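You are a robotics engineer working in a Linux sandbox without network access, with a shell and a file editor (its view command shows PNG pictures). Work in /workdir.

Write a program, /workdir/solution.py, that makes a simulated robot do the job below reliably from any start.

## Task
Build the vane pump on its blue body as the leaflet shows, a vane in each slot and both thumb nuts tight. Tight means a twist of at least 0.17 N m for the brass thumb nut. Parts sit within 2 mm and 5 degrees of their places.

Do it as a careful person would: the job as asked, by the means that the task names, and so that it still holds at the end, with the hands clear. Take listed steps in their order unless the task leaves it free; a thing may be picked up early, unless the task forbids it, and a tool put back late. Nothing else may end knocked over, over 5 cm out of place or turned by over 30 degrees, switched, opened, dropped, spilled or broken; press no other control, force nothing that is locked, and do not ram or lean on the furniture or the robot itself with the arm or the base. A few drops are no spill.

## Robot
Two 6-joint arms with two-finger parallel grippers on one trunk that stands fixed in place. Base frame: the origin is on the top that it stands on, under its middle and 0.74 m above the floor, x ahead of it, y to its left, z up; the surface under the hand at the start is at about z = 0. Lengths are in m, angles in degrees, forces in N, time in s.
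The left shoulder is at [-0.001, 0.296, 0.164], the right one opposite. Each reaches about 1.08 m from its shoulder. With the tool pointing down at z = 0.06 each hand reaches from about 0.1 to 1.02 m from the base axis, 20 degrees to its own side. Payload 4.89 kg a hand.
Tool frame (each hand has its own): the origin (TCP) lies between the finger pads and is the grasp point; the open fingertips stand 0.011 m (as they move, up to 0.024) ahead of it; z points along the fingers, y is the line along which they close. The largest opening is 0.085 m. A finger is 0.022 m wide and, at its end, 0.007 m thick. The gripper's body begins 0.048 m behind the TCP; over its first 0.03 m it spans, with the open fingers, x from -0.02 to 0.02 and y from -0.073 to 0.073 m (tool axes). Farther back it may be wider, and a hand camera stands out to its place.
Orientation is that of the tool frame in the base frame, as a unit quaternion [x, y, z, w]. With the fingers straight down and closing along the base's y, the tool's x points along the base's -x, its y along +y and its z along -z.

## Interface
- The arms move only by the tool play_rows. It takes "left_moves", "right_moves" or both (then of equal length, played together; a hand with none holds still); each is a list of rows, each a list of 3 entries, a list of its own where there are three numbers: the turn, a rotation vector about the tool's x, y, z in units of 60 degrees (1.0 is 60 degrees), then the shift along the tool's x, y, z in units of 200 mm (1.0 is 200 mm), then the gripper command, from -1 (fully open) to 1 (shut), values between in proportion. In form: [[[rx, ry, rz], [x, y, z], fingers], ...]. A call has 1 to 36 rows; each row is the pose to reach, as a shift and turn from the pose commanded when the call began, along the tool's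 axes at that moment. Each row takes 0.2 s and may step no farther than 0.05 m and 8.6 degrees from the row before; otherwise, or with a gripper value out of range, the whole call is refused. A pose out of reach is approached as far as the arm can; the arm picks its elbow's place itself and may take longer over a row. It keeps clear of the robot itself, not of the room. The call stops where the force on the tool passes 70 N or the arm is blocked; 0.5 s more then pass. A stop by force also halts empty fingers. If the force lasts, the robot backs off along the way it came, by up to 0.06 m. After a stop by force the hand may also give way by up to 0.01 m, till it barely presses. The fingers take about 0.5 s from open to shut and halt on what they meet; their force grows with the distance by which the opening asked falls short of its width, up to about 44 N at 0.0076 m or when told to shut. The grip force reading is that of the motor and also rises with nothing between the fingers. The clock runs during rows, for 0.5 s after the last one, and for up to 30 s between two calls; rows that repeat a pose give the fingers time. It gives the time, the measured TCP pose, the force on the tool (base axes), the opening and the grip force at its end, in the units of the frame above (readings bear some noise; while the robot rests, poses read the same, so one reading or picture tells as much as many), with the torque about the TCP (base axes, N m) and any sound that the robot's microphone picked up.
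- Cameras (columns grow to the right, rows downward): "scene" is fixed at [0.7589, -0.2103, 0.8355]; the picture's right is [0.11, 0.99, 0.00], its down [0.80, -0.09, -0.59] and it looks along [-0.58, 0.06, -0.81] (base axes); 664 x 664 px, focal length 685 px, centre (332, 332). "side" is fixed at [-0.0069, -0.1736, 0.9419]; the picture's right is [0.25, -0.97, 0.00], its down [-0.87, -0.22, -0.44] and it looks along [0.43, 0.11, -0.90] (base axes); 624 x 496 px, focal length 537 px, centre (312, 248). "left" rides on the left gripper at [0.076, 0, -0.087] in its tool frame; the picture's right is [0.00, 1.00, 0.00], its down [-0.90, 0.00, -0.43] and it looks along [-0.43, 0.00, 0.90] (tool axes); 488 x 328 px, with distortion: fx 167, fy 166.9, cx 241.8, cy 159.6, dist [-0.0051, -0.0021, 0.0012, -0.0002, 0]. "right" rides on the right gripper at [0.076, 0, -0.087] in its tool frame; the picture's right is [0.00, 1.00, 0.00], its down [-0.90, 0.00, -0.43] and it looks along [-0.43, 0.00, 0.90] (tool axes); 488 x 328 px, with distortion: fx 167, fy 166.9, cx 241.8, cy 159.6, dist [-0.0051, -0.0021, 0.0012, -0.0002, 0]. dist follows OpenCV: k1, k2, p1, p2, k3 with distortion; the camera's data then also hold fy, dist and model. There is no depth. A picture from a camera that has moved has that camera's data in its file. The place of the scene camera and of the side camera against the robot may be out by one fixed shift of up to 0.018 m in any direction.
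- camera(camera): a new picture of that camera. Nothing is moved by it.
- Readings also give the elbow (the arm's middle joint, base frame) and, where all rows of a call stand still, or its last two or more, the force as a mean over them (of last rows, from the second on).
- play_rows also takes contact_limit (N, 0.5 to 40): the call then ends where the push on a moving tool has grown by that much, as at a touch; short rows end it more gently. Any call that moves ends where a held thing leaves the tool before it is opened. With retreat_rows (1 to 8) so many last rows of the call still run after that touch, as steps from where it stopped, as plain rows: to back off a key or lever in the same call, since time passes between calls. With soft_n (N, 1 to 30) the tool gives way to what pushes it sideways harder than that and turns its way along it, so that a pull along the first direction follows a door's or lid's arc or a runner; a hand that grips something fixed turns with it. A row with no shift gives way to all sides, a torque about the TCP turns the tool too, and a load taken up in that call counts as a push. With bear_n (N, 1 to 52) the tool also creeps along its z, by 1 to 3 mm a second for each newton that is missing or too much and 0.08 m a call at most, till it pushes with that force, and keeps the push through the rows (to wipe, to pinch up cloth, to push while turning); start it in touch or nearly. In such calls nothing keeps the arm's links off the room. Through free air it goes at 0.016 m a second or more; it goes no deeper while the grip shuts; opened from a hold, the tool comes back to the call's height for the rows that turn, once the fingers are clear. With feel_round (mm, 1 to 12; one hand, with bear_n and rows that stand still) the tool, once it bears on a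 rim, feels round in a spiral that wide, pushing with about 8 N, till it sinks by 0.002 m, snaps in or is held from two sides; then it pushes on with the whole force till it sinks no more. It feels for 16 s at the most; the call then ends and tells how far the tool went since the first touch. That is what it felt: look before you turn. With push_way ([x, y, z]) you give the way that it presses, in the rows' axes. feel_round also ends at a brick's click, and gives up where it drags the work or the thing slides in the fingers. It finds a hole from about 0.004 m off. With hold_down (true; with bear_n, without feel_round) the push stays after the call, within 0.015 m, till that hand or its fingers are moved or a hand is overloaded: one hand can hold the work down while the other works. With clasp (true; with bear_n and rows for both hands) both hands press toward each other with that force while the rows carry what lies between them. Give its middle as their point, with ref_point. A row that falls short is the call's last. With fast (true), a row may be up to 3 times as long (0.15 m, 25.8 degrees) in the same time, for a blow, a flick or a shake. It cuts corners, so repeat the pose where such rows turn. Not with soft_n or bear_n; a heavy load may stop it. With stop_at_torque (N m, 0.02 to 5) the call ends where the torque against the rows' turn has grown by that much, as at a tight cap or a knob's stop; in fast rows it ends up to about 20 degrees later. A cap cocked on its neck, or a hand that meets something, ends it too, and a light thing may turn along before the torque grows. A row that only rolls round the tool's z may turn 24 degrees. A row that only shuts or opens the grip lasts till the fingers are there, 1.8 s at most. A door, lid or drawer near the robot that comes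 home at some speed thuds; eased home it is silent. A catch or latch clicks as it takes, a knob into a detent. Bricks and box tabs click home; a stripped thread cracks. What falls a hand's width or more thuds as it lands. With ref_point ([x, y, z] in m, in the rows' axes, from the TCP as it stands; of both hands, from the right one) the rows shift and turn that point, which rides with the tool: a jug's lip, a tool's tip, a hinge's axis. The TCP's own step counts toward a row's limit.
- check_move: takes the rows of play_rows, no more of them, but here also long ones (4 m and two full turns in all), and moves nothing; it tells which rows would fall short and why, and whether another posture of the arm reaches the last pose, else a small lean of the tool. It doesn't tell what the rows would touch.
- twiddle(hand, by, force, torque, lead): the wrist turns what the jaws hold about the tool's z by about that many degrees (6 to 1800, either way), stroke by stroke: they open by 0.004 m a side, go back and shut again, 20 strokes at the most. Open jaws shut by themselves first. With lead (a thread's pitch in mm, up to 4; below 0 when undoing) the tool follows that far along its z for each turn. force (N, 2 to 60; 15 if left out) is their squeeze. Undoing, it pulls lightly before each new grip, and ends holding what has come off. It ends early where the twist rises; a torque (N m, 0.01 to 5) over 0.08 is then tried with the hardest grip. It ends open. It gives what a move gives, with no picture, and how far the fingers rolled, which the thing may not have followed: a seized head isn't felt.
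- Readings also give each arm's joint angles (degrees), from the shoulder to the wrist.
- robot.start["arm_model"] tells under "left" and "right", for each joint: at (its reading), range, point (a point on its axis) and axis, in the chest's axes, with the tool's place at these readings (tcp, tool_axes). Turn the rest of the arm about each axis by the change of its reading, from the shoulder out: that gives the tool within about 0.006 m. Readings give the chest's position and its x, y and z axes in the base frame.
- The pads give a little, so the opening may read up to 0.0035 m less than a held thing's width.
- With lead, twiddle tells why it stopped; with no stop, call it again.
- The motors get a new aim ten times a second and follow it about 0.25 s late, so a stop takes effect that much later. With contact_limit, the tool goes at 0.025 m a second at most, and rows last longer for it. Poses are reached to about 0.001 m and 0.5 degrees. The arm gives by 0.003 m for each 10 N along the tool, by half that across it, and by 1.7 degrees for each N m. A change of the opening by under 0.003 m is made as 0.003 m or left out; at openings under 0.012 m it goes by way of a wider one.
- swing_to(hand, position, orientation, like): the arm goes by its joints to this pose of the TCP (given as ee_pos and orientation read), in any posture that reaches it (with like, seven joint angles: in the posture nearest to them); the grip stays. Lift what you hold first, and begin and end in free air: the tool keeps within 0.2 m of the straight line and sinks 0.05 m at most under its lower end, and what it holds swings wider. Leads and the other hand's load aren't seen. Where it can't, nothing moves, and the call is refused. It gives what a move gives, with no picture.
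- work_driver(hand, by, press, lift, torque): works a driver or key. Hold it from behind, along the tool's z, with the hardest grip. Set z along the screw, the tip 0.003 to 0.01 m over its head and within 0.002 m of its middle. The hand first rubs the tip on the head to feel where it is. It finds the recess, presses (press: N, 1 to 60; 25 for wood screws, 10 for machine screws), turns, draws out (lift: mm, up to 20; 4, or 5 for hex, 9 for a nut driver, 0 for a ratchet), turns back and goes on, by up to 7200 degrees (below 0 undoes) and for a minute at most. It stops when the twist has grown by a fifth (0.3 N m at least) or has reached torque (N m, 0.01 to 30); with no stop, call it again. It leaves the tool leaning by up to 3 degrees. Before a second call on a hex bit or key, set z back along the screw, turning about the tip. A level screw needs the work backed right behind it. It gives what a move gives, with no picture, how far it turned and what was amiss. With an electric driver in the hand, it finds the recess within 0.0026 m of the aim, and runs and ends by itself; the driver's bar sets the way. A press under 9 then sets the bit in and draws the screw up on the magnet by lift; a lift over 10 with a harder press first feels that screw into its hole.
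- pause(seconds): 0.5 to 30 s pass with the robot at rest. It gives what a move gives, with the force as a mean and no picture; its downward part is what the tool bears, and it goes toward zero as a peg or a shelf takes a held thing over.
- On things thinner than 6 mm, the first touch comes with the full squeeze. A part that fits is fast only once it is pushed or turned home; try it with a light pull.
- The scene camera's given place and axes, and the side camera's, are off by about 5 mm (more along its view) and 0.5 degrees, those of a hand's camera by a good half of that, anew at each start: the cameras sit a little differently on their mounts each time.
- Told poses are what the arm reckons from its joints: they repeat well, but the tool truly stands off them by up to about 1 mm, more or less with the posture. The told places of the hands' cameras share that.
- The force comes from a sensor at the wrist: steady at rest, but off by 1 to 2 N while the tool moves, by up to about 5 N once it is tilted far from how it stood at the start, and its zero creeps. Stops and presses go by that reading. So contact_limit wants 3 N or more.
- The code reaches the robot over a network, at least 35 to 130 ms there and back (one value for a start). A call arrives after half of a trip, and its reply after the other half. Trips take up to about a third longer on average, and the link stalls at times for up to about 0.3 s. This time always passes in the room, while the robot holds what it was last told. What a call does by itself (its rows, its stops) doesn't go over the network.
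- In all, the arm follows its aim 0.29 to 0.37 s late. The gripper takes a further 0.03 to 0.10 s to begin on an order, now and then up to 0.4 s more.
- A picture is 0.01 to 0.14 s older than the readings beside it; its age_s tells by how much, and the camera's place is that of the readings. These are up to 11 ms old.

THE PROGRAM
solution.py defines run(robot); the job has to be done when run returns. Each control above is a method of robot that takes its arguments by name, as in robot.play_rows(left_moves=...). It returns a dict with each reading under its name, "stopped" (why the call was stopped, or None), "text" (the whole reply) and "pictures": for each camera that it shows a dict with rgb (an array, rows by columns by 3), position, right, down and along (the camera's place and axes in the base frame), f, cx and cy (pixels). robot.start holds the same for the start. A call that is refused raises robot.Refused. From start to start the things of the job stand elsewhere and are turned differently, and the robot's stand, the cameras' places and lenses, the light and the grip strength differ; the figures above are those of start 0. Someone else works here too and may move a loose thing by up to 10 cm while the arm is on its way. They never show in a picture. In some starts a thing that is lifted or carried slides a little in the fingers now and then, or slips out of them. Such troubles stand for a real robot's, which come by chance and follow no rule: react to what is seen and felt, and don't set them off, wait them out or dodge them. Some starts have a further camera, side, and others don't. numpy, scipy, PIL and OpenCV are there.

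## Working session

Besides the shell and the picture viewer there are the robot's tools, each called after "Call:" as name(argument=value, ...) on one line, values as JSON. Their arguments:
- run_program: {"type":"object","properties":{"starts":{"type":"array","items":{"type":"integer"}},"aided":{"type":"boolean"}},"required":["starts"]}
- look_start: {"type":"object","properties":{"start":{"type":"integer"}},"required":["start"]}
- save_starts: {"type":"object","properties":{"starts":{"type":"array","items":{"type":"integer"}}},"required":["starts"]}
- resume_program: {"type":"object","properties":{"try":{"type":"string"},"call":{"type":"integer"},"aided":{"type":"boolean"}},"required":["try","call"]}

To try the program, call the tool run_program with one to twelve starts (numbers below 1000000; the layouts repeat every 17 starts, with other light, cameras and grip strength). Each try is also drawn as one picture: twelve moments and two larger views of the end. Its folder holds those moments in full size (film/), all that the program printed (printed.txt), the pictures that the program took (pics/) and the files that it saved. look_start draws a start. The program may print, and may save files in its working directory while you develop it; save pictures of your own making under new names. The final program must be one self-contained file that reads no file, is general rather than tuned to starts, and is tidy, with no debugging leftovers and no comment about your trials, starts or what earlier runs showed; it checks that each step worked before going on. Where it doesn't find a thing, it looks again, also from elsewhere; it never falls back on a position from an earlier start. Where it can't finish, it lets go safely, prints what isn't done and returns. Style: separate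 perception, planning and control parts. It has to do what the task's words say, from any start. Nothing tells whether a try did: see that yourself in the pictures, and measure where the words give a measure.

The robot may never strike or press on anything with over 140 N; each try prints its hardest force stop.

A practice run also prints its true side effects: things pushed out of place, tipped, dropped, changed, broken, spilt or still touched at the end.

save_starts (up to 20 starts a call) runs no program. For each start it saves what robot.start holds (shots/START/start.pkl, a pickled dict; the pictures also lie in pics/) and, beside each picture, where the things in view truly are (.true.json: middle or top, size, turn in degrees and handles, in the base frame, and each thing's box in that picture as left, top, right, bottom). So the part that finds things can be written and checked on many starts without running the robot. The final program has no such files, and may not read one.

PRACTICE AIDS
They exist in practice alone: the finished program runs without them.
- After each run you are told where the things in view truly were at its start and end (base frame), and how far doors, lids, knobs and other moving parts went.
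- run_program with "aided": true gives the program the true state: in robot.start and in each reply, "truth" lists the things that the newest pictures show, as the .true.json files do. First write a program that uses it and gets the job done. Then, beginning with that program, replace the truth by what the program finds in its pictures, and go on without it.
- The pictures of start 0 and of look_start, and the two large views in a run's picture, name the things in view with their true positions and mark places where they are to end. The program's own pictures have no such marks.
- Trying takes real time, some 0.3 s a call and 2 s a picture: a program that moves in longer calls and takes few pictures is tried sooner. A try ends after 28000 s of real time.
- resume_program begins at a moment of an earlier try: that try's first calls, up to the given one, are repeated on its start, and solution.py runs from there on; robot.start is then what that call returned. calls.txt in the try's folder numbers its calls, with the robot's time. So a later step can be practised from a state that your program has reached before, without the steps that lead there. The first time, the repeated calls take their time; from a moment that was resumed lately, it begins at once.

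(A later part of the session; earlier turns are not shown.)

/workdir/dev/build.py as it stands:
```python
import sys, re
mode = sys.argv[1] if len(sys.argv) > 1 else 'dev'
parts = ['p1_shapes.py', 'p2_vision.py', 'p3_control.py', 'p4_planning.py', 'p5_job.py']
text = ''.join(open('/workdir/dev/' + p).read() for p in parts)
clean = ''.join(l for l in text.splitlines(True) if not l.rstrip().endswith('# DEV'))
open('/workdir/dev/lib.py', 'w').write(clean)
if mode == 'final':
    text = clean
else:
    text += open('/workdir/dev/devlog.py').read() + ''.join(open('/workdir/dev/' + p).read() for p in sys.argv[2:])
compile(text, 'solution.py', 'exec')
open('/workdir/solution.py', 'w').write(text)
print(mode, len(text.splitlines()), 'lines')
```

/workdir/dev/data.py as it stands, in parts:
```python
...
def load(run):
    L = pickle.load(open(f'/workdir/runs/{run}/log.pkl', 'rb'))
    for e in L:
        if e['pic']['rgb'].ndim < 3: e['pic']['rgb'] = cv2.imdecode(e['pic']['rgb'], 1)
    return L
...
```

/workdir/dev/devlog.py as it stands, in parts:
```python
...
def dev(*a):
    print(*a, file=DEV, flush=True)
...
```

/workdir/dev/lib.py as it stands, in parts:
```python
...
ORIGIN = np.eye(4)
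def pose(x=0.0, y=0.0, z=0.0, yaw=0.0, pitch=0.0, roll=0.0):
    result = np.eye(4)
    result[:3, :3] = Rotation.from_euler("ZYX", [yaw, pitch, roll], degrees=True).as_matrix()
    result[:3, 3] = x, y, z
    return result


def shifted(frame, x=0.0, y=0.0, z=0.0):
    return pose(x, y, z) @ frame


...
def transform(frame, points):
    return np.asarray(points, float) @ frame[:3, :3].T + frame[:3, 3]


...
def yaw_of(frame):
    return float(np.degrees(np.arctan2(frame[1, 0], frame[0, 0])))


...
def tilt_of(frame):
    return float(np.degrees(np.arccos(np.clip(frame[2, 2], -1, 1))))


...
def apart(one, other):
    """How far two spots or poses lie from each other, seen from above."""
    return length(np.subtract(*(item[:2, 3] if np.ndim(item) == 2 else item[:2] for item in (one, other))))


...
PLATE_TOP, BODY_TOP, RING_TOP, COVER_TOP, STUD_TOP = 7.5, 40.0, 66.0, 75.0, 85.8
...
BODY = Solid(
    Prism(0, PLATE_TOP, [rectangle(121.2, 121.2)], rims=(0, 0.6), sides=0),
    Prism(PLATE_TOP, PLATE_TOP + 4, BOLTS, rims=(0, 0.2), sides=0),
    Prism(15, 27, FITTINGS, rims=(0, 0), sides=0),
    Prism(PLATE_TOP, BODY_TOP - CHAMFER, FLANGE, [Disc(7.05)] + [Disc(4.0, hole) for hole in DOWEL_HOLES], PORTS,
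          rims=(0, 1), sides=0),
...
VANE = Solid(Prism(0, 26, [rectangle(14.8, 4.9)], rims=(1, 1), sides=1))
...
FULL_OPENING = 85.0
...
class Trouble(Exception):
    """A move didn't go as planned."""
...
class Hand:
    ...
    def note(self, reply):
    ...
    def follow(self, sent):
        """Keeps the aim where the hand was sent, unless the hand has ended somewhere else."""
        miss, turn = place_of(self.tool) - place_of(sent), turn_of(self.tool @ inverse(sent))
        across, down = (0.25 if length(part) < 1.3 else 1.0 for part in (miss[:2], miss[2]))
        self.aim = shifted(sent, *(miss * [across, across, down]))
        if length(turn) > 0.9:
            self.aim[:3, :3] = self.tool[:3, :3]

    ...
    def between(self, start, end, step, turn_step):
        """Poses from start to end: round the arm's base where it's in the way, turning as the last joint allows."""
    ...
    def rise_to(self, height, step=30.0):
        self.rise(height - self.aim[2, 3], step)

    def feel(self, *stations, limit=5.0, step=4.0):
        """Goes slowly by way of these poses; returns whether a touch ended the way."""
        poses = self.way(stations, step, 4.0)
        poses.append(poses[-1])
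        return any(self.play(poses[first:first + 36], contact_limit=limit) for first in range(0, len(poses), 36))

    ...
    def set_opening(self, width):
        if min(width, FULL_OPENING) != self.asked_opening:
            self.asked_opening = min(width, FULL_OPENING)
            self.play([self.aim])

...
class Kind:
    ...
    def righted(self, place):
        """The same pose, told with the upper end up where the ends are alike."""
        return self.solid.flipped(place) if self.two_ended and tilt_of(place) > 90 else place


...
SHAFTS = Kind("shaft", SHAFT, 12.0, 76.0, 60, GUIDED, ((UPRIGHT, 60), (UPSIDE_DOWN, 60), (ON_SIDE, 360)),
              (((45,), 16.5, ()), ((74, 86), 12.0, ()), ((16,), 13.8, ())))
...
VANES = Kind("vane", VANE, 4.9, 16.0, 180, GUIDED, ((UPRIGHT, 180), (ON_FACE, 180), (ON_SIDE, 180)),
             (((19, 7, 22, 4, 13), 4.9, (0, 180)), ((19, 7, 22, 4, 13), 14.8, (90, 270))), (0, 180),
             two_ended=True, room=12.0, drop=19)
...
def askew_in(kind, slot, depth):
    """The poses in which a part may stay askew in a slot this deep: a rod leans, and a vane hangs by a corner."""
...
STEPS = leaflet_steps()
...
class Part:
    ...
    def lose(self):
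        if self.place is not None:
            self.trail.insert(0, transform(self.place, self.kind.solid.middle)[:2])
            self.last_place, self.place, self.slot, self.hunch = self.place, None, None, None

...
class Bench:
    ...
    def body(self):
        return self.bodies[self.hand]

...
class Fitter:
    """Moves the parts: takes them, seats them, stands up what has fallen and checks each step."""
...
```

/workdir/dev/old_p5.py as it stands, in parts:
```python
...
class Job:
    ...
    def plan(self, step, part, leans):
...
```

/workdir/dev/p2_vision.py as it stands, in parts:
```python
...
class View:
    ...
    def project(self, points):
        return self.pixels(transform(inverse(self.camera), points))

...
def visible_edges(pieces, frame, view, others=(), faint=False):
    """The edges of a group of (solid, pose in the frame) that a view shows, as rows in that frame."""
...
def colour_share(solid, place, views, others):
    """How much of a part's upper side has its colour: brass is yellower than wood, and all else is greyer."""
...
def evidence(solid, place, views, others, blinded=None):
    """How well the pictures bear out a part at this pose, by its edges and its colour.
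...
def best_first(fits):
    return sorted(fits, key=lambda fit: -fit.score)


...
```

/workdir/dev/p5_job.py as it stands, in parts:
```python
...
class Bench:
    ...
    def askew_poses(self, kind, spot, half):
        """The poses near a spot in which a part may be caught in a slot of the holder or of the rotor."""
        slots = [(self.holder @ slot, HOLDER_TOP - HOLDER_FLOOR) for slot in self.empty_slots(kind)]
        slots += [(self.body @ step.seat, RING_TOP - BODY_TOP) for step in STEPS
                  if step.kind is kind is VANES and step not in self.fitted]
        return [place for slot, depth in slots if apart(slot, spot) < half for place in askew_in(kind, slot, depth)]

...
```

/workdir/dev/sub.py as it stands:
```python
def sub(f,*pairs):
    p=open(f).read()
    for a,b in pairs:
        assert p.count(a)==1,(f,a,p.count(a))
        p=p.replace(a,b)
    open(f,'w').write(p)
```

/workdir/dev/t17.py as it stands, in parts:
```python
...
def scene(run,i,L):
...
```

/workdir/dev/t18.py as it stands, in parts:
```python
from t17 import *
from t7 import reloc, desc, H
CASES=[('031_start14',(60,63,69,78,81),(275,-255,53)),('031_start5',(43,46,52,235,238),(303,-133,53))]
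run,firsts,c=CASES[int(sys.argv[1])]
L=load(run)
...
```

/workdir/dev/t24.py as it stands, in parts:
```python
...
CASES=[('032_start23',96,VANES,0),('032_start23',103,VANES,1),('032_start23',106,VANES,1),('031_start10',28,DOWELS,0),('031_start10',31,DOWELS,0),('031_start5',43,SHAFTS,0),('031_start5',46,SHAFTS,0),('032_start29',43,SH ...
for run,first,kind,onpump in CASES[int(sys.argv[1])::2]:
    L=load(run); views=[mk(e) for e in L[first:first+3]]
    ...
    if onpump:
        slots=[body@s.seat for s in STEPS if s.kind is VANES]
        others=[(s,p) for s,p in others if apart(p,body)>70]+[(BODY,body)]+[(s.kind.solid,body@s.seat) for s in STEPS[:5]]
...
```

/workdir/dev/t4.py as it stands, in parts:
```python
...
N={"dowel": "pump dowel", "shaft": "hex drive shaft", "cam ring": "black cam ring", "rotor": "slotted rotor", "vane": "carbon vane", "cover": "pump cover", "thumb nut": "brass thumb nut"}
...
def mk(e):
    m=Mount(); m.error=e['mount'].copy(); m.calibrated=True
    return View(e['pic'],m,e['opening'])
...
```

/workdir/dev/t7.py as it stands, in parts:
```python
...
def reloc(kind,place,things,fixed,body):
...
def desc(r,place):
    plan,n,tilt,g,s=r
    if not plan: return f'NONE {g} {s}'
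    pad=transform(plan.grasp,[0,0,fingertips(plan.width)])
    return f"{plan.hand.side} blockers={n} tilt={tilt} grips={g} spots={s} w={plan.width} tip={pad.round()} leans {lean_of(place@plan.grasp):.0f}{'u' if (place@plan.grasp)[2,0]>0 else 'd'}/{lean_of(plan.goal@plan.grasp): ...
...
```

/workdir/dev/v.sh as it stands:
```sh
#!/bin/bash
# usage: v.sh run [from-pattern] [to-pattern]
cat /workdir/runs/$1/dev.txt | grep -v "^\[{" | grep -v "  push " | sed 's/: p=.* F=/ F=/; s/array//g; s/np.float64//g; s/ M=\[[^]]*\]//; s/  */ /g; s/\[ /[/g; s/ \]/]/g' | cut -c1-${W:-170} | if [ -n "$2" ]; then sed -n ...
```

```bash
cd /workdir/dev && cat > t25.py <<'E'
from t17 import *
run='032_start23'
L=load(run)
rows=[]
for first in (103,106):
    views=[mk(e) for e in L[first:first+3]]
    others=scene(run,first,L); body=others[0][1]
    t=[t for t in L[first]['truth'] if t['name']==N['vane'] and t['tilt']>10][0]; c=np.array(t['centre'])*1000
    print(t, body[:3,3], yaw_of(body))
    others=[(s,p) for s,p in others if apart(p,body)>70]+[(BODY,body)]+[(s.kind.solid,body@s.seat) for s in STEPS[:5]]
    seat=min((body@s.seat for s in STEPS if s.kind is VANES),key=lambda p:apart(p,c))
    fs=best_first(evidence(VANE,p,views,others) for p in askew_in(VANES,seat,26))
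    print([(round(f.score,2),round(tilt_of(f.pose)),(transform(f.pose,VANE.middle)-c).round(1).tolist(),round(colour_share(VANE,f.pose,views,others),2)) for f in fs[:5]])
    for f in (None,fs[0]):
        tiles=[]
        for v in views:
            u=v.project(np.array(c,float)); R=26 if first==103 else 52; S=208//R
            M=np.array([[S,0,-(u[0]-R)*S+S/2],[0,S,-(u[1]-R)*S+S/2]])
            im=cv2.warpAffine(v.rgb,M,(2*R*S,2*R*S),flags=cv2.INTER_CUBIC)
            if f:
                e=visible_edges([(VANE,ORIGIN)],f.pose,v,others)
                for p in v.project(transform(f.pose,e[:,:3])):
                    q=M@np.r_[p,1]; cv2.circle(im,(int(q[0]),int(q[1])),2,(255,0,0),-1)
            tiles.append(im)
        rows.append(np.hstack(tiles))
cv2.imwrite('/workdir/pics/wedge.png',cv2.resize(np.vstack(rows)[...,::-1],None,fx=.7,fy=.7,interpolation=cv2.INTER_AREA))
E
python t25.py | sed 's/np.float64//g'
```

```text
{'name': 'carbon vane', 'centre': [0.29, -0.014, 0.071], 'size': [0.015, 0.005, 0.026], 'yaw': 85.0, 'tilt': 67, 'foot_top_z': [0.059, 0.082]} [290.86   5.21   0.  ] -89.95
[(0.39, 80, [0.9, 2.8, 1.7], 1.0), (0.37, 74, [0.9, 2.5, 1.4], 1.0), (0.35, 32, [0.9, 3.2, 2.6], 1.0), (0.33, 26, [0.9, 3.1, 3.5], 1.0), (0.33, 20, [0.9, 2.8, 4.5], 1.0)]
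{'name': 'carbon vane', 'centre': [0.29, -0.014, 0.071], 'size': [0.015, 0.005, 0.026], 'yaw': 85.0, 'tilt': 67, 'foot_top_z': [0.059, 0.082]} [290.86   5.21   0.  ] -89.95
[(0.25, 68, [0.9, 2.4, 1.0], 1.0), (0.22, 32, [0.9, 3.2, 2.6], 1.0), (0.22, 74, [0.9, 2.5, 1.4], 1.0), (0.2, 80, [0.9, 2.8, 1.7], 1.0), (0.19, 26, [0.9, 3.1, 3.5], 0.97)]
```

View /workdir/pics/wedge.png

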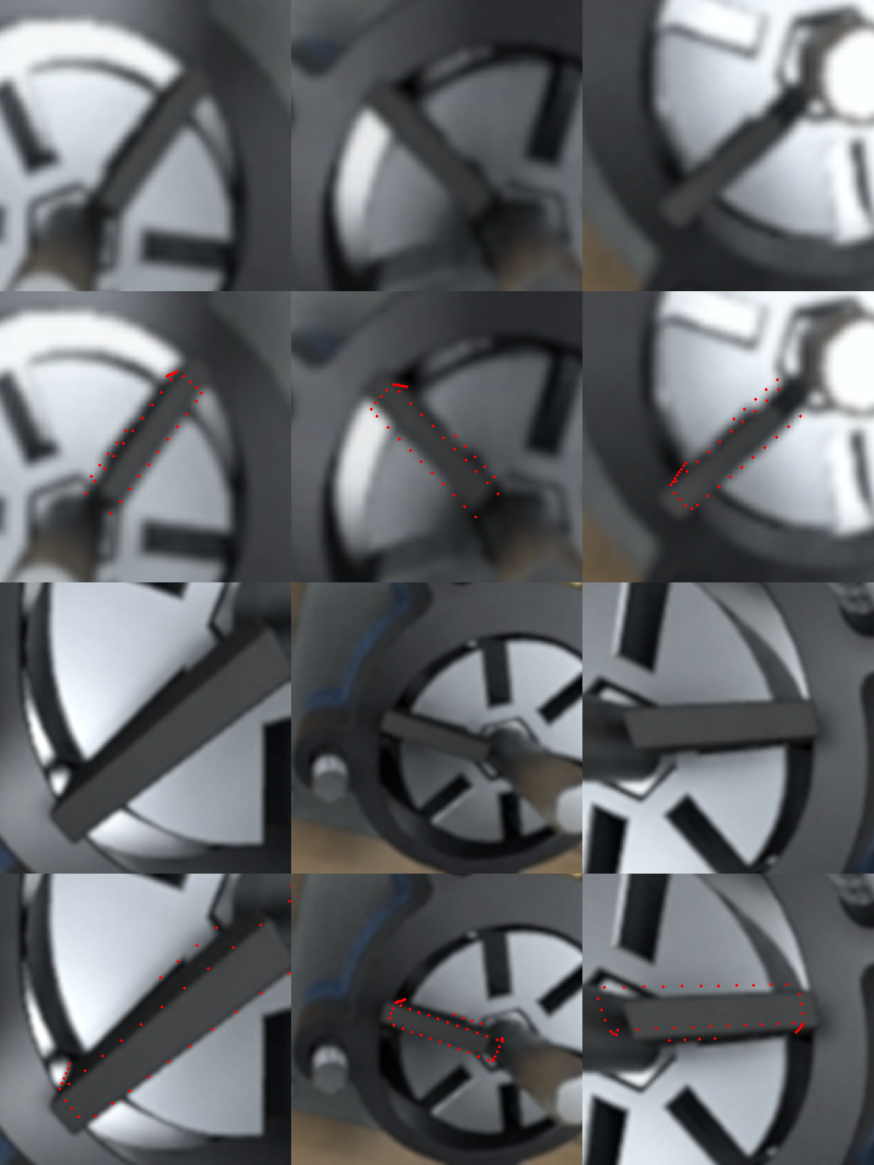

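```bash
cd /workdir/dev && python - <<'E'
from sub import sub
sub('p5_job.py',
('''        slots += [(self.body @ step.seat, RING_TOP - BODY_TOP) for step in STEPS
                  if step.kind is kind is VANES and step not in self.fitted]
''','''        step = STEPS[len(self.fitted)]
        if kind is VANES and step.kind is VANES:
            slots += [(self.body @ step.seat @ pose(x=outward), RING_TOP - BODY_TOP) for outward in (0, 3)]
'''))
E
python build.py; cat t7.py | head -40; sed -i "s/slots=\[body@s.seat for s in STEPS if s.kind is VANES\]/slots=[body@STEPS[5].seat@pose(x=o) for o in (0,3)]/" t24.py; python - <<'E'
s=open('/workdir/dev/t24.py').read()
s=s.replace("[int(sys.argv[1])::2]","[:3][int(sys.argv[1])::2]")+'''    from t7 import reloc, desc
    print('     ',desc(reloc(kind,kind.righted(fits[0].pose),others,others[:2],body),fits[0].pose))
'''
open('/workdir/dev/t26.py','w').write(s)
E
(python t26.py 0 > /tmp/a.txt 2>&1 & python t26.py 1 > /tmp/b.txt 2>&1; wait; cat /tmp/a.txt /tmp/b.txt | sed 's/np.float64//g')
```

```text
dev 2126 lines
from t4 import *
import lib
KIND={k.name:k for k in (DOWELS,SHAFTS,RINGS,ROTORS,VANES,COVERS,NUTS)}
class Fake(Hand):
    def __init__(s,side):
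        s.side=side; s.outward=1 if side=='left' else -1; s.base=np.array([60.,420*s.outward]); s.aim=s.upright(300,0,150)
    def reaches(s,*st):
        return all(map(s.may_reach,st)) and all(map(s.keeps_off_room,s.way(st,60,20))) and all(245<length(s.wrist(t))<905 for t in st)
H=[Fake('right'),Fake('left')]
def reloc(kind,place,things,fixed,body):
    spots=free_spots(H,body,kind.solid,place,things)[:8]
    for n,obst in enumerate((things,fixed)):
        grips={h:pinches(h,kind,place,obst) for h in H}
        for tilt in (0,90,180):
            for h in H:
                for plan in itertools.islice(relocations(h,kind,grips[h],tilt,spots,things),60):
                    if within_reach(plan,place): return plan,n,tilt,[len(g) for g in grips.values()],len(spots)
    return None,n,None,[len(g) for g in grips.values()],len(spots)
def desc(r,place):
    plan,n,tilt,g,s=r
    if not plan: return f'NONE {g} {s}'
    pad=transform(plan.grasp,[0,0,fingertips(plan.width)])
    return f"{plan.hand.side} blockers={n} tilt={tilt} grips={g} spots={s} w={plan.width} tip={pad.round()} leans {lean_of(place@plan.grasp):.0f}{'u' if (place@plan.grasp)[2,0]>0 else 'd'}/{lean_of(plan.goal@plan.grasp):.0f} goal={place_of(plan.goal).round()}"
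if __name__=='__main__':
  for run in sys.argv[1:]:
    for k,place,others in pickle.load(open(f'/tmp/lying_{run}.pkl','rb')):
        S={**SOL,'body':BODY,'holder':HOLDER}; things=[(S[n],p) for n,p in others]
        t0=time.time(); r=reloc(KIND[k],place,things,things[:2],things[0][1])
        print(run[4:],k,transform(place,SOL[k].middle).round(),round(tilt_of(place)),desc(r,place),f'{time.time()-t0:.1f}s',flush=True)
        if r[0] and r[2]:
            g=r[0].goal; print('     then',desc(reloc(KIND[k],g,things,things[:2],things[0][1]),g))
start23 96 vane 225 T 67 [([1.5, -0.0, 0.0], 68, 0.47), ([1.6, -0.1, 0.4], 74, 0.44), ([1.6, -0.1, -0.2], 62, 0.39), ([1.5, 0.9, 6.5], 75, 0.33)] 7s
      right blockers=0 tilt=0 grips=[70, 35] spots=8 w=4.9 tip=[-6.  0.  9.] leans 55u/13 goal=[ 200. -115.    0.]
start23 106 vane 130 T 67 [([-0.8, 4.3, 8.0], 0, 0.3), ([-0.3, 2.7, 8.9], 4, 0.22), ([0.8, -0.6, 1.0], 68, 0.21), ([1.0, -0.4, -1.8], 81, 0.2)] 10s
      right blockers=0 tilt=0 grips=[82, 82] spots=8 w=4.9 tip=[-8.  0.  5.] leans 0u/0 goal=[320. 165.   0.]
start23 103 vane 225 T 67 [([1.1, -1.8, -3.9], 27, 0.2), ([-0.5, -25.2, -16.6], 8, 0.18), ([0.9, 0.0, 3.5], 26, 0.17), ([-0.2, -23.3, 8.0], 0, 0.17)] 11s
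      right blockers=0 tilt=0 grips=[16, 16] spots=8 w=4.9 tip=[ 2. -0. 18.] leans 4d/27 goal=[320. 165.   0.]
```

```bash
cd /workdir/dev && cat > e9.py <<'E'


_lift = Fitter.lift
DROPS = {}
def _dropping_lift(self, part, plan):
    hand = self.hand
    rng = DROPS.setdefault("rng", np.random.default_rng(int(abs(self.bench.body[0, 3] * 1000 + self.bench.body[1, 3] * 77))))
    todo = DROPS.setdefault("todo", ["dowel 1", "dowel 2", "shaft", "vane 1", "vane 3", "vane 5", "thumb nut 1", ["cam ring", "rotor", "cover"][rng.integers(3)]])
    name = STEPS[len(self.bench.fitted)].name
    if name in todo and part.standing:
        todo.remove(name)
        part.trail.clear()
        part.lose()
        hand.feel(shifted(hand.aim, z=10), limit=14)
        height = rng.uniform(3, 105 if part.kind is not SHAFTS else 75)
        poses = hand.between(hand.aim, shifted(hand.aim, *rng.uniform(-2, 2, 2), height) @ pose(pitch=rng.uniform(-5, 5)), 25, 7)
        poses += poses[-1:]
        rows = hand.rows(poses)
        for row in rows[hand.side + "_moves"][-2:]: row[2] = -0.3 if part.kind.thin else -1
        hand.note(hand.robot.play_rows(**rows)); hand.follow(poses[-1])
        hand.asked_opening = 50
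        hand.set_opening(FULL_OPENING)
        hand.rise_to(plan.carrying_height)
        hand.set_opening(0)
        dev("DROPPED", name, round(height))
        raise Trouble("injected drop")
    return _lift(self, part, plan)
Fitter.lift = _dropping_lift
E
python build.py dev e9.py
```

```text
dev 2154 lines
```

Call:
run_program(starts=[34,40,46,32,33,35,36,38], aided=true)

```text
start 34: the program ran to its end; ended at 2058 s after 1040 calls; force stops 0; side effects: none; picture: runs/033_start34/film.png
truly, at the start (base frame, m): pump dowel middle [0.374, -0.203, 0.029], turned 159.0 degrees; pump dowel middle [0.34, -0.293, 0.029], turned 159.0 degrees; hex drive shaft middle [0.357, -0.248, 0.053], turned -111.0 degrees; slotted rotor middle [0.313, 0.189, 0.013], turned 164.0 degrees; carbon vane middle [0.294, -0.173, 0.018], turned -111.0 degrees; carbon vane middle [0.277, -0.218, 0.018], turned -111.0 degrees; carbon vane middle [0.26, -0.263, 0.018], turned -111.0 degrees; carbon vane middle [0.329, -0.186, 0.018], turned -111.0 degrees; carbon vane middle [0.312, -0.231, 0.018], turned -111.0 degrees; carbon vane middle [0.295, -0.276, 0.018], turned -111.0 degrees; black cam ring middle [0.153, 0.052, 0.013], turned 166.0 degrees; pump cover middle [0.419, 0.072, 0.013], turned 28.0 degrees; brass thumb nut middle [0.299, 0.094, 0.011], turned -134.0 degrees; brass thumb nut middle [0.256, -0.362, 0.011], turned -28.0 degrees; change gear leaflet middle [0.589, -0.685, 0.133], turned -90.0 degrees; vane pump leaflet middle [0.628, -0.084, 0.133], turned -89.0 degrees
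truly, at the end (base frame, m): pump dowel middle [0.333, -0.029, 0.05], turned 150.0 degrees; pump dowel middle [0.253, -0.071, 0.05], turned 150.0 degrees; hex drive shaft middle [0.29, -0.045, 0.056], turned 90.0 degrees; slotted rotor middle [0.29, -0.045, 0.053], turned 150.0 degrees; carbon vane middle [0.307, -0.035, 0.053], turned -150.0 degrees; carbon vane middle [0.29, -0.025, 0.053], turned -90.0 degrees; carbon vane middle [0.272, -0.035, 0.053], turned 150.0 degrees; carbon vane middle [0.29, -0.066, 0.053], turned -90.0 degrees; carbon vane middle [0.307, -0.055, 0.053], turned 150.0 degrees; carbon vane middle [0.273, -0.055, 0.053], turned 30.0 degrees; black cam ring middle [0.293, -0.045, 0.053], turned -90.0 degrees; pump cover middle [0.293, -0.045, 0.079], turned -90.0 degrees; brass thumb nut middle [0.306, -0.088, 0.086], turned -172.0 degrees; brass thumb nut middle [0.274, -0.002, 0.086], turned -42.0 degrees; vane holder middle [0.32, -0.234, 0.007], turned -111.0 degrees; vane pump leaflet middle [0.628, -0.084, 0.133], turned -89.0 degrees
dowel 1: injected drop.
dowel 2: injected drop.
shaft: injected drop.
vane 1: injected drop.
vane 3: injected drop.
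vane 5: injected drop.
vane 6: the vane isn't between the fingers.
cover: injected drop.
thumb nut 1: injected drop.
The pump is built and both thumb nuts are tight.

start 40: the program ran to its end; ended at 1857 s after 969 calls; force stops 0; side effects: none; picture: runs/033_start40/film.png
truly, at the start (base frame, m): pump dowel middle [0.371, -0.113, 0.029], turned -148.0 degrees; pump dowel middle [0.421, -0.195, 0.029], turned -148.0 degrees; hex drive shaft middle [0.396, -0.154, 0.053], turned -58.0 degrees; slotted rotor middle [0.201, -0.026, 0.013], turned 66.0 degrees; carbon vane middle [0.298, -0.158, 0.018], turned -58.0 degrees; carbon vane middle [0.323, -0.199, 0.018], turned -58.0 degrees; carbon vane middle [0.348, -0.24, 0.018], turned -58.0 degrees; carbon vane middle [0.33, -0.138, 0.018], turned -58.0 degrees; carbon vane middle [0.355, -0.179, 0.018], turned -58.0 degrees; carbon vane middle [0.38, -0.22, 0.018], turned -58.0 degrees; black cam ring middle [0.284, 0.167, 0.013], turned -21.0 degrees; pump cover middle [0.267, 0.341, 0.013], turned 76.0 degrees; brass thumb nut middle [0.224, -0.197, 0.011], turned 51.0 degrees; brass thumb nut middle [0.069, -0.099, 0.011], turned 85.0 degrees; change gear leaflet middle [0.588, -0.635, 0.133], turned -90.0 degrees; vane pump leaflet middle [0.588, 0.031, 0.133], turned -89.0 degrees
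truly, at the end (base frame, m): pump dowel middle [0.333, 0.02, 0.05], turned -90.0 degrees; pump dowel middle [0.253, -0.021, 0.05], turned -82.0 degrees; hex drive shaft middle [0.29, 0.005, 0.056], turned 150.0 degrees; slotted rotor middle [0.29, 0.005, 0.053], turned 90.0 degrees; carbon vane middle [0.29, 0.026, 0.053], turned 90.0 degrees; carbon vane middle [0.272, 0.015, 0.053], turned -31.0 degrees; carbon vane middle [0.273, -0.005, 0.053], turned 30.0 degrees; carbon vane middle [0.29, -0.016, 0.053], turned 90.0 degrees; carbon vane middle [0.307, -0.005, 0.053], turned -30.0 degrees; carbon vane middle [0.313, 0.018, 0.053], turned 28.0 degrees; black cam ring middle [0.293, 0.005, 0.053], turned -90.0 degrees; pump cover middle [0.293, 0.005, 0.079], turned -90.0 degrees; brass thumb nut middle [0.306, -0.038, 0.086], turned 47.0 degrees; brass thumb nut middle [0.274, 0.048, 0.086], turned -73.0 degrees; vane holder middle [0.362, -0.175, 0.007], turned -58.0 degrees; vane pump leaflet middle [0.588, 0.031, 0.133], turned -89.0 degrees
dowel 1: injected drop.
dowel 2: injected drop.
shaft: injected drop.
rotor: injected drop.
vane 1: injected drop.
vane 3: injected drop.
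vane 5: injected drop.
thumb nut 1: injected drop.
solution.py:1701: UserWarning: Gimbal lock detected. Setting third angle to zero since it is not possible to uniquely determine all angles.
  part.trust_hunch(SURE)
thumb nut 2: the part slipped from the fingers.
The pump is built and both thumb nuts are tight.

start 46: the program ran to its end; ended at 2127 s after 1057 calls; force stops 0; side effects: none; picture: runs/033_start46/film.png
truly, at the start (base frame, m): pump dowel middle [0.214, -0.06, 0.029], turned -178.0 degrees; pump dowel middle [0.218, -0.156, 0.029], turned -178.0 degrees; hex drive shaft middle [0.216, -0.108, 0.053], turned -88.0 degrees; slotted rotor middle [0.375, 0.147, 0.013], turned -158.0 degrees; carbon vane middle [0.128, -0.063, 0.018], turned -88.0 degrees; carbon vane middle [0.13, -0.111, 0.018], turned -88.0 degrees; carbon vane middle [0.132, -0.159, 0.018], turned -88.0 degrees; carbon vane middle [0.166, -0.062, 0.018], turned -88.0 degrees; carbon vane middle [0.168, -0.11, 0.018], turned -88.0 degrees; carbon vane middle [0.17, -0.158, 0.018], turned -88.0 degrees; black cam ring middle [0.3, 0.321, 0.013], turned 160.0 degrees; pump cover middle [0.126, 0.11, 0.013], turned -177.0 degrees; brass thumb nut middle [0.338, -0.141, 0.011], turned 41.0 degrees; brass thumb nut middle [0.401, -0.222, 0.011], turned -46.0 degrees; vane pump leaflet middle [0.591, -0.065, 0.133], turned -98.0 degrees; change gear leaflet middle [0.589, -0.585, 0.133], turned -90.0 degrees
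truly, at the end (base frame, m): pump dowel middle [0.253, 0.029, 0.05], turned 174.0 degrees; hex drive shaft middle [0.29, 0.055, 0.056], turned -90.0 degrees; slotted rotor middle [0.29, 0.055, 0.053], turned -90.0 degrees; black cam ring middle [0.293, 0.055, 0.053], turned -90.0 degrees; pump cover middle [0.293, 0.055, 0.079], turned -90.0 degrees; brass thumb nut middle [0.306, 0.012, 0.086], turned 33.0 degrees; brass thumb nut middle [0.274, 0.098, 0.086], turned -74.0 degrees; vane holder middle [0.176, -0.105, 0.007], turned -88.0 degrees; vane pump leaflet middle [0.591, -0.065, 0.133], turned -98.0 degrees
dowel 1: injected drop.
dowel 2: injected drop.
shaft: injected drop.
cam ring: the part slipped from the fingers.
cam ring: the part slipped from the fingers.
rotor: injected drop.
vane 1: injected drop.
vane 3: injected drop.
vane 3: the part slipped from the fingers.
vane 5: injected drop.
vane 6: the part slipped from the fingers.
thumb nut 1: injected drop.
thumb nut 2: the part slipped from the fingers.
The pump is built and both thumb nuts are tight.

start 32: the program ran to its end; ended at 9865 s after 4254 calls; force stops 0; side effects: none; picture: runs/033_start32/film.png
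truly, at the start (base frame, m): pump dowel middle [0.258, -0.112, 0.029], turned 168.0 degrees; pump dowel middle [0.237, -0.205, 0.029], turned 168.0 degrees; hex drive shaft middle [0.248, -0.159, 0.053], turned -102.0 degrees; slotted rotor middle [0.105, 0.121, 0.013], turned 10.0 degrees; carbon vane middle [0.174, -0.093, 0.018], turned -102.0 degrees; carbon vane middle [0.164, -0.14, 0.018], turned -102.0 degrees; carbon vane middle [0.153, -0.187, 0.018], turned -102.0 degrees; carbon vane middle [0.211, -0.101, 0.018], turned -102.0 degrees; carbon vane middle [0.201, -0.148, 0.018], turned -102.0 degrees; carbon vane middle [0.19, -0.195, 0.018], turned -102.0 degrees; black cam ring middle [0.146, 0.273, 0.013], turned 56.0 degrees; pump cover middle [0.365, 0.167, 0.013], turned -131.0 degrees; brass thumb nut middle [0.45, -0.063, 0.011], turned -67.0 degrees; brass thumb nut middle [0.377, 0.057, 0.011], turned -78.0 degrees; change gear leaflet middle [0.589, -0.585, 0.133], turned -90.0 degrees; vane pump leaflet middle [0.61, 0.088, 0.133], turned -94.0 degrees
truly, at the end (base frame, m): pump dowel middle [0.253, 0.029, 0.05], turned -5.0 degrees; pump dowel middle [0.333, 0.07, 0.05], turned -180.0 degrees; hex drive shaft middle [0.286, -0.148, 0.007], turned -99.0 degrees; slotted rotor middle [0.105, 0.121, 0.013], turned 10.0 degrees; carbon vane middle [0.174, -0.093, 0.018], turned -102.0 degrees; carbon vane middle [0.164, -0.14, 0.018], turned -102.0 degrees; carbon vane middle [0.154, -0.188, 0.018], turned -102.0 degrees; carbon vane middle [0.211, -0.101, 0.018], turned -102.0 degrees; carbon vane middle [0.201, -0.148, 0.018], turned -102.0 degrees; carbon vane middle [0.19, -0.198, 0.02], turned -102.0 degrees; black cam ring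 middle [0.146, 0.273, 0.013], turned 56.0 degrees; pump cover middle [0.365, 0.167, 0.013], turned -131.0 degrees; brass thumb nut middle [0.45, -0.063, 0.011], turned -67.0 degrees; brass thumb nut middle [0.377, 0.057, 0.011], turned -78.0 degrees; bright steel gear middle [0.35, -0.34, 0.006], turned -91.0 degrees; yellow brass gear middle [0.255, -0.34, 0.006], turned -93.0 degrees
dowel 1: injected drop.
dowel 2: injected drop.
solution.py:1701: UserWarning: Gimbal lock detected. Setting third angle to zero since it is not possible to uniquely determine all angles.
  part.trust_hunch(SURE)
shaft: injected drop.
shaft: the shaft is out of reach.
solution.py:1709: UserWarning: Gimbal lock detected. Setting third angle to zero since it is not possible to uniquely determine all angles.
  part.trust_hunch(SURE - 0.03 * count)
shaft: the shaft is out of reach.
shaft: the shaft is out of reach.
shaft: the shaft is out of reach.
shaft: the shaft is out of reach.
shaft: the right arm fell behind on its way.
shaft: the shaft is out of reach.
shaft: the shaft is out of reach.
shaft: the shaft is out of reach.
shaft: the shaft is out of reach.
shaft: the shaft is out of reach.
shaft: the shaft is out of reach.
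shaft: the shaft is out of reach.
shaft: the shaft is out of reach.
shaft: the shaft is out of reach.
shaft: the shaft is out of reach.
shaft: the shaft is out of reach.
shaft: the shaft is out of reach.
shaft: the shaft is out of reach.
shaft: the shaft is out of reach.
shaft: the shaft is out of reach.
shaft: the shaft is out of reach.
Stopped: the shaft couldn't be fitted. Not done: shaft, cam ring, rotor, vane 1, vane 2, vane 3, vane 4, vane 5, vane 6, cover, thumb nut 1, thumb nut 2.

start 33: the program ran to its end; ended at 8701 s after 3588 calls; force stops 3, the hardest at 219 N; side effects: none; picture: runs/033_start33/film.png
truly, at the start (base frame, m): pump dowel middle [0.265, -0.096, 0.029], turned 158.0 degrees; pump dowel middle [0.229, -0.185, 0.029], turned 158.0 degrees; hex drive shaft middle [0.247, -0.141, 0.053], turned -112.0 degrees; slotted rotor middle [0.211, 0.142, 0.013], turned -134.0 degrees; carbon vane middle [0.185, -0.064, 0.018], turned -112.0 degrees; carbon vane middle [0.167, -0.108, 0.018], turned -112.0 degrees; carbon vane middle [0.149, -0.153, 0.018], turned -112.0 degrees; carbon vane middle [0.22, -0.078, 0.018], turned -112.0 degrees; carbon vane middle [0.202, -0.123, 0.018], turned -112.0 degrees; carbon vane middle [0.184, -0.167, 0.018], turned -112.0 degrees; black cam ring middle [0.266, 0.352, 0.013], turned 103.0 degrees; pump cover middle [0.4, 0.155, 0.013], turned -101.0 degrees; brass thumb nut middle [0.375, 0.012, 0.011], turned -134.0 degrees; brass thumb nut middle [0.401, -0.199, 0.011], turned 21.0 degrees; vane pump leaflet middle [0.597, 0.052, 0.133], turned -91.0 degrees; change gear leaflet middle [0.588, -0.585, 0.133], turned -90.0 degrees
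truly, at the end (base frame, m): pump dowel middle [0.333, 0.071, 0.05], turned 169.0 degrees; pump dowel middle [0.253, 0.029, 0.05], turned -108.0 degrees; hex drive shaft middle [0.29, 0.055, 0.056], turned -86.0 degrees; slotted rotor middle [0.29, 0.055, 0.053], turned -150.0 degrees; carbon vane middle [0.29, 0.075, 0.053], turned -90.0 degrees; carbon vane middle [0.485, 0.076, 0.003], turned -26.0 degrees; carbon vane middle [0.272, 0.065, 0.053], turned 153.0 degrees; carbon vane middle [0.29, 0.032, 0.053], turned -86.0 degrees; carbon vane middle [0.308, 0.045, 0.053], turned 153.0 degrees; carbon vane middle [0.307, 0.065, 0.053], turned -149.0 degrees; black cam ring middle [0.293, 0.055, 0.053], turned -90.0 degrees; pump cover middle [0.4, 0.155, 0.013], turned -101.0 degrees; brass thumb nut middle [0.375, 0.012, 0.011], turned -134.0 degrees; brass thumb nut middle [0.401, -0.199, 0.011], turned 21.0 degrees; vane holder middle [0.21, -0.126, 0.007], turned -112.0 degrees; vane pump leaflet middle [0.6, 0.052, 0.133], turned -91.0 degrees
dowel 1: injected drop.
dowel 2: injected drop.
solution.py:1701: UserWarning: Gimbal lock detected. Setting third angle to zero since it is not possible to uniquely determine all angles.
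  part.trust_hunch(SURE)
dowel 2: the fingers met something beside the dowel.
dowel 2: the fingers met something beside the dowel.
dowel 2: the fingers met something beside the dowel.
dowel 2: the fingers met something beside the dowel.
dowel 2: the fingers met something beside the dowel.
solution.py:1709: UserWarning: Gimbal lock detected. Setting third angle to zero since it is not possible to uniquely determine all angles.
  part.trust_hunch(SURE - 0.03 * count)
dowel 2: the fingers met something beside the dowel.
shaft: injected drop.
rotor: injected drop.
vane 1: injected drop.
vane 3: injected drop.
vane 5: injected drop.
vane 6: the part slipped from the fingers.
vane 6: the vane isn't between the fingers.
vane 6: the vane isn't between the fingers.
vane 6: the part slipped from the fingers.
vane 6: the vane isn't between the fingers.
vane 6: the vane isn't between the fingers.
vane 6: the vane isn't between the fingers.
vane 6: the fingers met something beside the vane.
vane 6: the fingers met something beside the vane.
vane 6: the fingers met something beside the vane.
vane 6: the vane is out of reach.
vane 6: the vane is out of reach.
vane 6: the vane is out of reach.
vane 6: the fingers met something beside the vane.
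vane 6: the vane isn't between the fingers.
vane 6: the vane is out of reach.
vane 6: the vane isn't at its place.
vane 6: the vane is out of reach.
vane 6: the vane is out of reach.
vane 6: the vane isn't at its place.
vane 6: the vane isn't at its place.
vane 6: the vane isn't at its place.
vane 6: the vane isn't at its place.
Stopped: the vane 6 couldn't be fitted. Not done: vane 6, cover, thumb nut 1, thumb nut 2.

start 35: the program ran to its end; ended at 1970 s after 1081 calls; force stops 0; side effects: none; picture: runs/033_start35/film.png
truly, at the start (base frame, m): pump dowel middle [0.357, -0.162, 0.029], turned 174.0 degrees; pump dowel middle [0.348, -0.257, 0.029], turned 174.0 degrees; hex drive shaft middle [0.353, -0.209, 0.053], turned -96.0 degrees; slotted rotor middle [0.181, 0.24, 0.013], turned 112.0 degrees; carbon vane middle [0.272, -0.153, 0.018], turned -96.0 degrees; carbon vane middle [0.267, -0.2, 0.018], turned -96.0 degrees; carbon vane middle [0.262, -0.248, 0.018], turned -96.0 degrees; carbon vane middle [0.31, -0.157, 0.018], turned -96.0 degrees; carbon vane middle [0.305, -0.204, 0.018], turned -96.0 degrees; carbon vane middle [0.3, -0.252, 0.018], turned -96.0 degrees; black cam ring middle [0.28, 0.082, 0.013], turned -87.0 degrees; pump cover middle [0.413, 0.153, 0.013], turned -105.0 degrees; brass thumb nut middle [0.243, -0.322, 0.011], turned -144.0 degrees; brass thumb nut middle [0.464, -0.133, 0.011], turned 158.0 degrees; vane pump leaflet middle [0.607, -0.061, 0.133], turned -88.0 degrees; bright steel gear middle [0.35, -0.44, 0.006], turned -91.0 degrees
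truly, at the end (base frame, m): pump dowel middle [0.333, -0.029, 0.05], turned 149.0 degrees; pump dowel middle [0.252, -0.071, 0.05], turned 150.0 degrees; hex drive shaft middle [0.335, -0.213, 0.054], turned -98.0 degrees; slotted rotor middle [0.181, 0.24, 0.013], turned 112.0 degrees; carbon vane middle [0.272, -0.153, 0.018], turned -96.0 degrees; carbon vane middle [0.267, -0.2, 0.018], turned -96.0 degrees; carbon vane middle [0.262, -0.248, 0.018], turned -96.0 degrees; carbon vane middle [0.31, -0.157, 0.018], turned -96.0 degrees; carbon vane middle [0.305, -0.204, 0.018], turned -96.0 degrees; carbon vane middle [0.3, -0.252, 0.018], turned -96.0 degrees; black cam ring middle [0.28, 0.082, 0.013], turned -87.0 degrees; pump cover middle [0.413, 0.153, 0.013], turned -105.0 degrees; brass thumb nut middle [0.243, -0.322, 0.011], turned -144.0 degrees; brass thumb nut middle [0.464, -0.133, 0.011], turned 158.0 degrees
dowel 1: injected drop.
dowel 2: injected drop.
solution.py:1701: UserWarning: Gimbal lock detected. Setting third angle to zero since it is not possible to uniquely determine all angles.
  part.trust_hunch(SURE)
shaft: injected drop.
Stopped: a shaft wasn't found. Not done: shaft, cam ring, rotor, vane 1, vane 2, vane 3, vane 4, vane 5, vane 6, cover, thumb nut 1, thumb nut 2.

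start 36: the program ran to its end; ended at 1744 s after 919 calls; force stops 0; side effects: none; picture: runs/033_start36/film.png
truly, at the start (base frame, m): pump dowel middle [0.259, 0.056, 0.029], turned 176.0 degrees; pump dowel middle [0.253, -0.04, 0.029], turned 176.0 degrees; hex drive shaft middle [0.256, 0.008, 0.053], turned -94.0 degrees; slotted rotor middle [0.243, 0.382, 0.013], turned -117.0 degrees; carbon vane middle [0.173, 0.062, 0.018], turned -94.0 degrees; carbon vane middle [0.17, 0.014, 0.018], turned -94.0 degrees; carbon vane middle [0.167, -0.034, 0.018], turned -94.0 degrees; carbon vane middle [0.211, 0.06, 0.018], turned -94.0 degrees; carbon vane middle [0.208, 0.012, 0.018], turned -94.0 degrees; carbon vane middle [0.205, -0.036, 0.018], turned -94.0 degrees; black cam ring middle [0.057, 0.161, 0.013], turned 45.0 degrees; pump cover middle [0.395, 0.309, 0.013], turned -149.0 degrees; brass thumb nut middle [0.383, 0.195, 0.011], turned -47.0 degrees; brass thumb nut middle [0.434, -0.053, 0.011], turned -8.0 degrees; vane holder middle [0.216, 0.011, 0.007], turned -94.0 degrees; vane pump leaflet middle [0.61, 0.197, 0.133], turned -84.0 degrees
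truly, at the end (base frame, m): pump dowel middle [0.253, 0.129, 0.05], turned -1.0 degrees; pump dowel middle [0.333, 0.17, 0.05], turned -180.0 degrees; hex drive shaft middle [0.239, 0.017, 0.053], turned -93.0 degrees; slotted rotor middle [0.243, 0.382, 0.013], turned -117.0 degrees; carbon vane middle [0.173, 0.062, 0.018], turned -94.0 degrees; carbon vane middle [0.17, 0.014, 0.018], turned -94.0 degrees; carbon vane middle [0.167, -0.034, 0.018], turned -93.0 degrees; carbon vane middle [0.211, 0.06, 0.018], turned -94.0 degrees; carbon vane middle [0.208, 0.012, 0.018], turned -94.0 degrees; carbon vane middle [0.205, -0.036, 0.018], turned -94.0 degrees; black cam ring middle [0.057, 0.161, 0.013], turned 45.0 degrees; pump cover middle [0.395, 0.309, 0.013], turned -149.0 degrees; brass thumb nut middle [0.383, 0.195, 0.011], turned -47.0 degrees; brass thumb nut middle [0.434, -0.053, 0.011], turned -8.0 degrees
dowel 1: injected drop.
solution.py:1701: UserWarning: Gimbal lock detected. Setting third angle to zero since it is not possible to uniquely determine all angles.
  part.trust_hunch(SURE)
dowel 2: injected drop.
shaft: injected drop.
Stopped: a shaft wasn't found. Not done: shaft, cam ring, rotor, vane 1, vane 2, vane 3, vane 4, vane 5, vane 6, cover, thumb nut 1, thumb nut 2.

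start 38: the program ran to its end; ended at 2398 s after 1192 calls; force stops 0; side effects: none; picture: runs/033_start38/film.png
truly, at the start (base frame, m): pump dowel middle [0.373, -0.087, 0.029], turned -174.0 degrees; pump dowel middle [0.383, -0.182, 0.029], turned -174.0 degrees; hex drive shaft middle [0.378, -0.134, 0.053], turned -84.0 degrees; slotted rotor middle [0.182, 0.321, 0.013], turned 159.0 degrees; carbon vane middle [0.288, -0.096, 0.018], turned -84.0 degrees; carbon vane middle [0.293, -0.144, 0.018], turned -84.0 degrees; carbon vane middle [0.298, -0.191, 0.018], turned -84.0 degrees; carbon vane middle [0.325, -0.092, 0.018], turned -84.0 degrees; carbon vane middle [0.331, -0.14, 0.018], turned -84.0 degrees; carbon vane middle [0.336, -0.187, 0.018], turned -84.0 degrees; black cam ring middle [0.126, 0.113, 0.013], turned -77.0 degrees; pump cover middle [0.352, 0.152, 0.013], turned -124.0 degrees; brass thumb nut middle [0.231, -0.175, 0.011], turned 26.0 degrees; brass thumb nut middle [0.447, -0.227, 0.011], turned 127.0 degrees; vane pump leaflet middle [0.579, 0.035, 0.133], turned -91.0 degrees; change gear leaflet middle [0.539, -0.635, 0.133], turned -90.0 degrees
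truly, at the end (base frame, m): pump dowel middle [0.203, -0.021, 0.05], turned -60.0 degrees; hex drive shaft middle [0.24, 0.005, 0.056], turned -30.0 degrees; slotted rotor middle [0.24, 0.005, 0.053], turned 90.0 degrees; carbon vane middle [0.222, 0.015, 0.053], turned 151.0 degrees; carbon vane middle [0.258, -0.005, 0.053], turned 150.0 degrees; black cam ring middle [0.243, 0.005, 0.053], turned -90.0 degrees; pump cover middle [0.243, 0.005, 0.079], turned -90.0 degrees; brass thumb nut middle [0.224, 0.048, 0.086], turned 14.0 degrees; brass thumb nut middle [0.256, -0.038, 0.086], turned 53.0 degrees; vane holder middle [0.339, -0.139, 0.007], turned -84.0 degrees; vane pump leaflet middle [0.579, 0.035, 0.133], turned -91.0 degrees
dowel 1: injected drop.
dowel 2: injected drop.
shaft: injected drop.
rotor: injected drop.
vane 1: injected drop.
vane 3: injected drop.
vane 5: injected drop.
vane 6: the vane is out of reach.
vane 6: the part slipped from the fingers.
solution.py:1851: UserWarning: Gimbal lock detected. Setting third angle to zero since it is not possible to uniquely determine all angles.
  plan = self.first_possible(part.place, lambda hand: relocations(hand, kind, grips[hand], tilt, spots, things))
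vane 6: the part slipped from the fingers.
solution.py:1701: UserWarning: Gimbal lock detected. Setting third angle to zero since it is not possible to uniquely determine all angles.
  part.trust_hunch(SURE)
vane 6: the part slipped from the fingers.
thumb nut 1: injected drop.
The pump is built and both thumb nuts are tight.
```

```bash
cd /workdir/dev; W=260 ./v.sh 033_start35 "DROPPED shaft" | grep -v check | head -14;  W=260 ./v.sh 033_start36 "DROPPED shaft" | grep -v check| head -14; W=260 ./v.sh 033_start32 "DROPPED shaft" | grep -v check | head -24
```

```text
DROPPED shaft 62
 723.8 r TROUBLE injected drop F=[-0.6 -0.9 -0.2] w=0.0 g=32.1 
== shaft recover
 726.5 r opened F=[-0.7 -1. -0.4] w=28.0 g=0.1 
 stock [354. -209.] [67, 68, 69]
 holder [311.38 -205.81 0.] [-96.02 0. 0.] 0.72
 slot shaft [351. -210.] 0.03 131
 last shaft [352. -210.] 0.03 131
 fits shaft [67, 68, 69] [([328, -215, 62], 180, 0.29, 117), ([508, -124, 8], 90, (-0.04), 205), ([329, -214, 62], 0, 0.26, 147), ([511, -187, 8], 90, (-0.05), 231)] T [([335, -213, 54], 23)]
 fits shaft [70, 71, 72] [([312, -184, 62], 180, 0.15, 188), ([313, -181, 62], 0, 0.14, 215), ([312, -185, 63], 179, 0.14, 195), ([323, -211, 62], 180, 0.12, 148)] T [([335, -213, 54], 23)]
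 stock [354. -209.] [73, 74, 75]
 holder [311.39 -205.9 0.] [-96.05 0. 0.] 0.73
 slot shaft [352. -210.] 0.04 129
 last shaft [352. -210.] 0.04 129
DROPPED shaft 63
 509.0 r TROUBLE injected drop F=[-0.9 0.2 0.2] w=0.0 g=30.9 
== shaft recover
 511.7 r opened F=[-0.9 0.3 0.5] w=28.1 g=0.0 
 stock [255. 8.] [55, 56, 57]
 holder [215.46 12.63 0.] [-93.84 0. 0.] 0.71
 slot shaft [254. 11.] 0.04 138
 last shaft [255. 9.] 0.04 138
 fits shaft [55, 56, 57] [([233, -2, 62], 0, 0.24, 144), ([246, 65, 62], 0, 0.2, 213), ([231, 2, 62], 180, 0.19, 116), ([244, 63, 22], 90, 0.15, 303)] T [([244, 3, 54], 18)]
 stock [255. 8.] [58, 59, 60]
 holder [215.48 12.63 0.] [-93.85 0. 0.] 0.73
 slot shaft [255. 10.] 0.05 138
 last shaft [255. 10.] 0.05 138
 fits shaft [58, 59, 60] [([233, -2, 62], 0, 0.28, 148), ([141, -26, 62], 0, 0.17, 178), ([262, 65, 62], 0, 0.17, 215), ([265, 61, 62], 180, 0.16, 193)] T [([244, 3, 54], 18)]
DROPPED shaft 68
 674.2 l TROUBLE injected drop F=[-1.2 -0.9 -0.7] w=0.0 g=30.9 
== shaft recover
 677.1 l opened F=[-1.4 -0.2 -0.6] w=28.1 g=0.0 
 stock [249. -162.] [67, 68, 69]
 holder [209.82 -148.98 0.] [-102.26 0. 0.] 0.64
 slot shaft [249. -160.] 0.04 135
 last shaft [248. -159.] 0.03 133
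 fits shaft [67, 68, 69] [([171, -172, 22], 90, 0.59, 292), ([177, -172, 22], 90, 0.57, 294), ([171, -172, 22], 90, 0.57, 292), ([178, -172, 22], 90, 0.55, 294)] T [([170, -173, 21], 90)]
 fits shaft [70, 71, 72] [([172, -172, 22], 90, 0.5, 293), ([171, -172, 22], 90, 0.47, 293), ([178, -172, 22], 90, 0.46, 290), ([178, -172, 22], 90, 0.44, 294)] T [([170, -173, 21], 90)]
 => [219.71 -168.63 21.5] [-175.42 90. 0.] 0.59 T d=[-1.9 -0.5 -0.5] yaw=-29 tilt=90
 pinches {'left': 15, 'right': 15} spots 8
 plan left grasp [-18.06 0. 99.76] [-0. -35. 0.] w 12.0 goal [360. -184.56 0.] [-60. 0. 0.] drop 0.0 leans 55 35
 806.3 l shut F=[0.2 4.1 0.5] w=12.2 g=38.7 
 828.0 l set down [0.2 -0.07 -1.68] [0.02 0.12 0.11] F=[1.1 1.8 0.5] w=12.2 g=38.5 
 829.1 l opened F=[1.6 1.7 0.1] w=27.7 g=0.0 
 stock [360. -185.] [73, 74, 75]
 holder [208.51 -149.03 0.] [-101.68 0. 0.] 0.64
 slot shaft [248. -157.] 0.02 239
 last shaft [360. -184.] 0.01 174
 fits shaft [73, 74, 75] [([286, -148, 8], 90, 0.53, 301), ([286, -148, 8], 90, 0.51, 301), ([286, -148, 9], 89, 0.45, 300), ([286, -148, 9], 92, 0.44, 301)] T [([286, -148, 7], 90)]
 fits shaft [76, 77, 78] [([286, -148, 8], 90, 0.51, 295), ([286, -148, 8], 90, 0.5, 295), ([285, -154, 9], 88, 0.48, 295), ([285, -154, 8], 90, 0.46, 295)] T [([286, -148, 7], 90)]
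== shaft 
 stock [360. -185.] [79, 80, 81]
```

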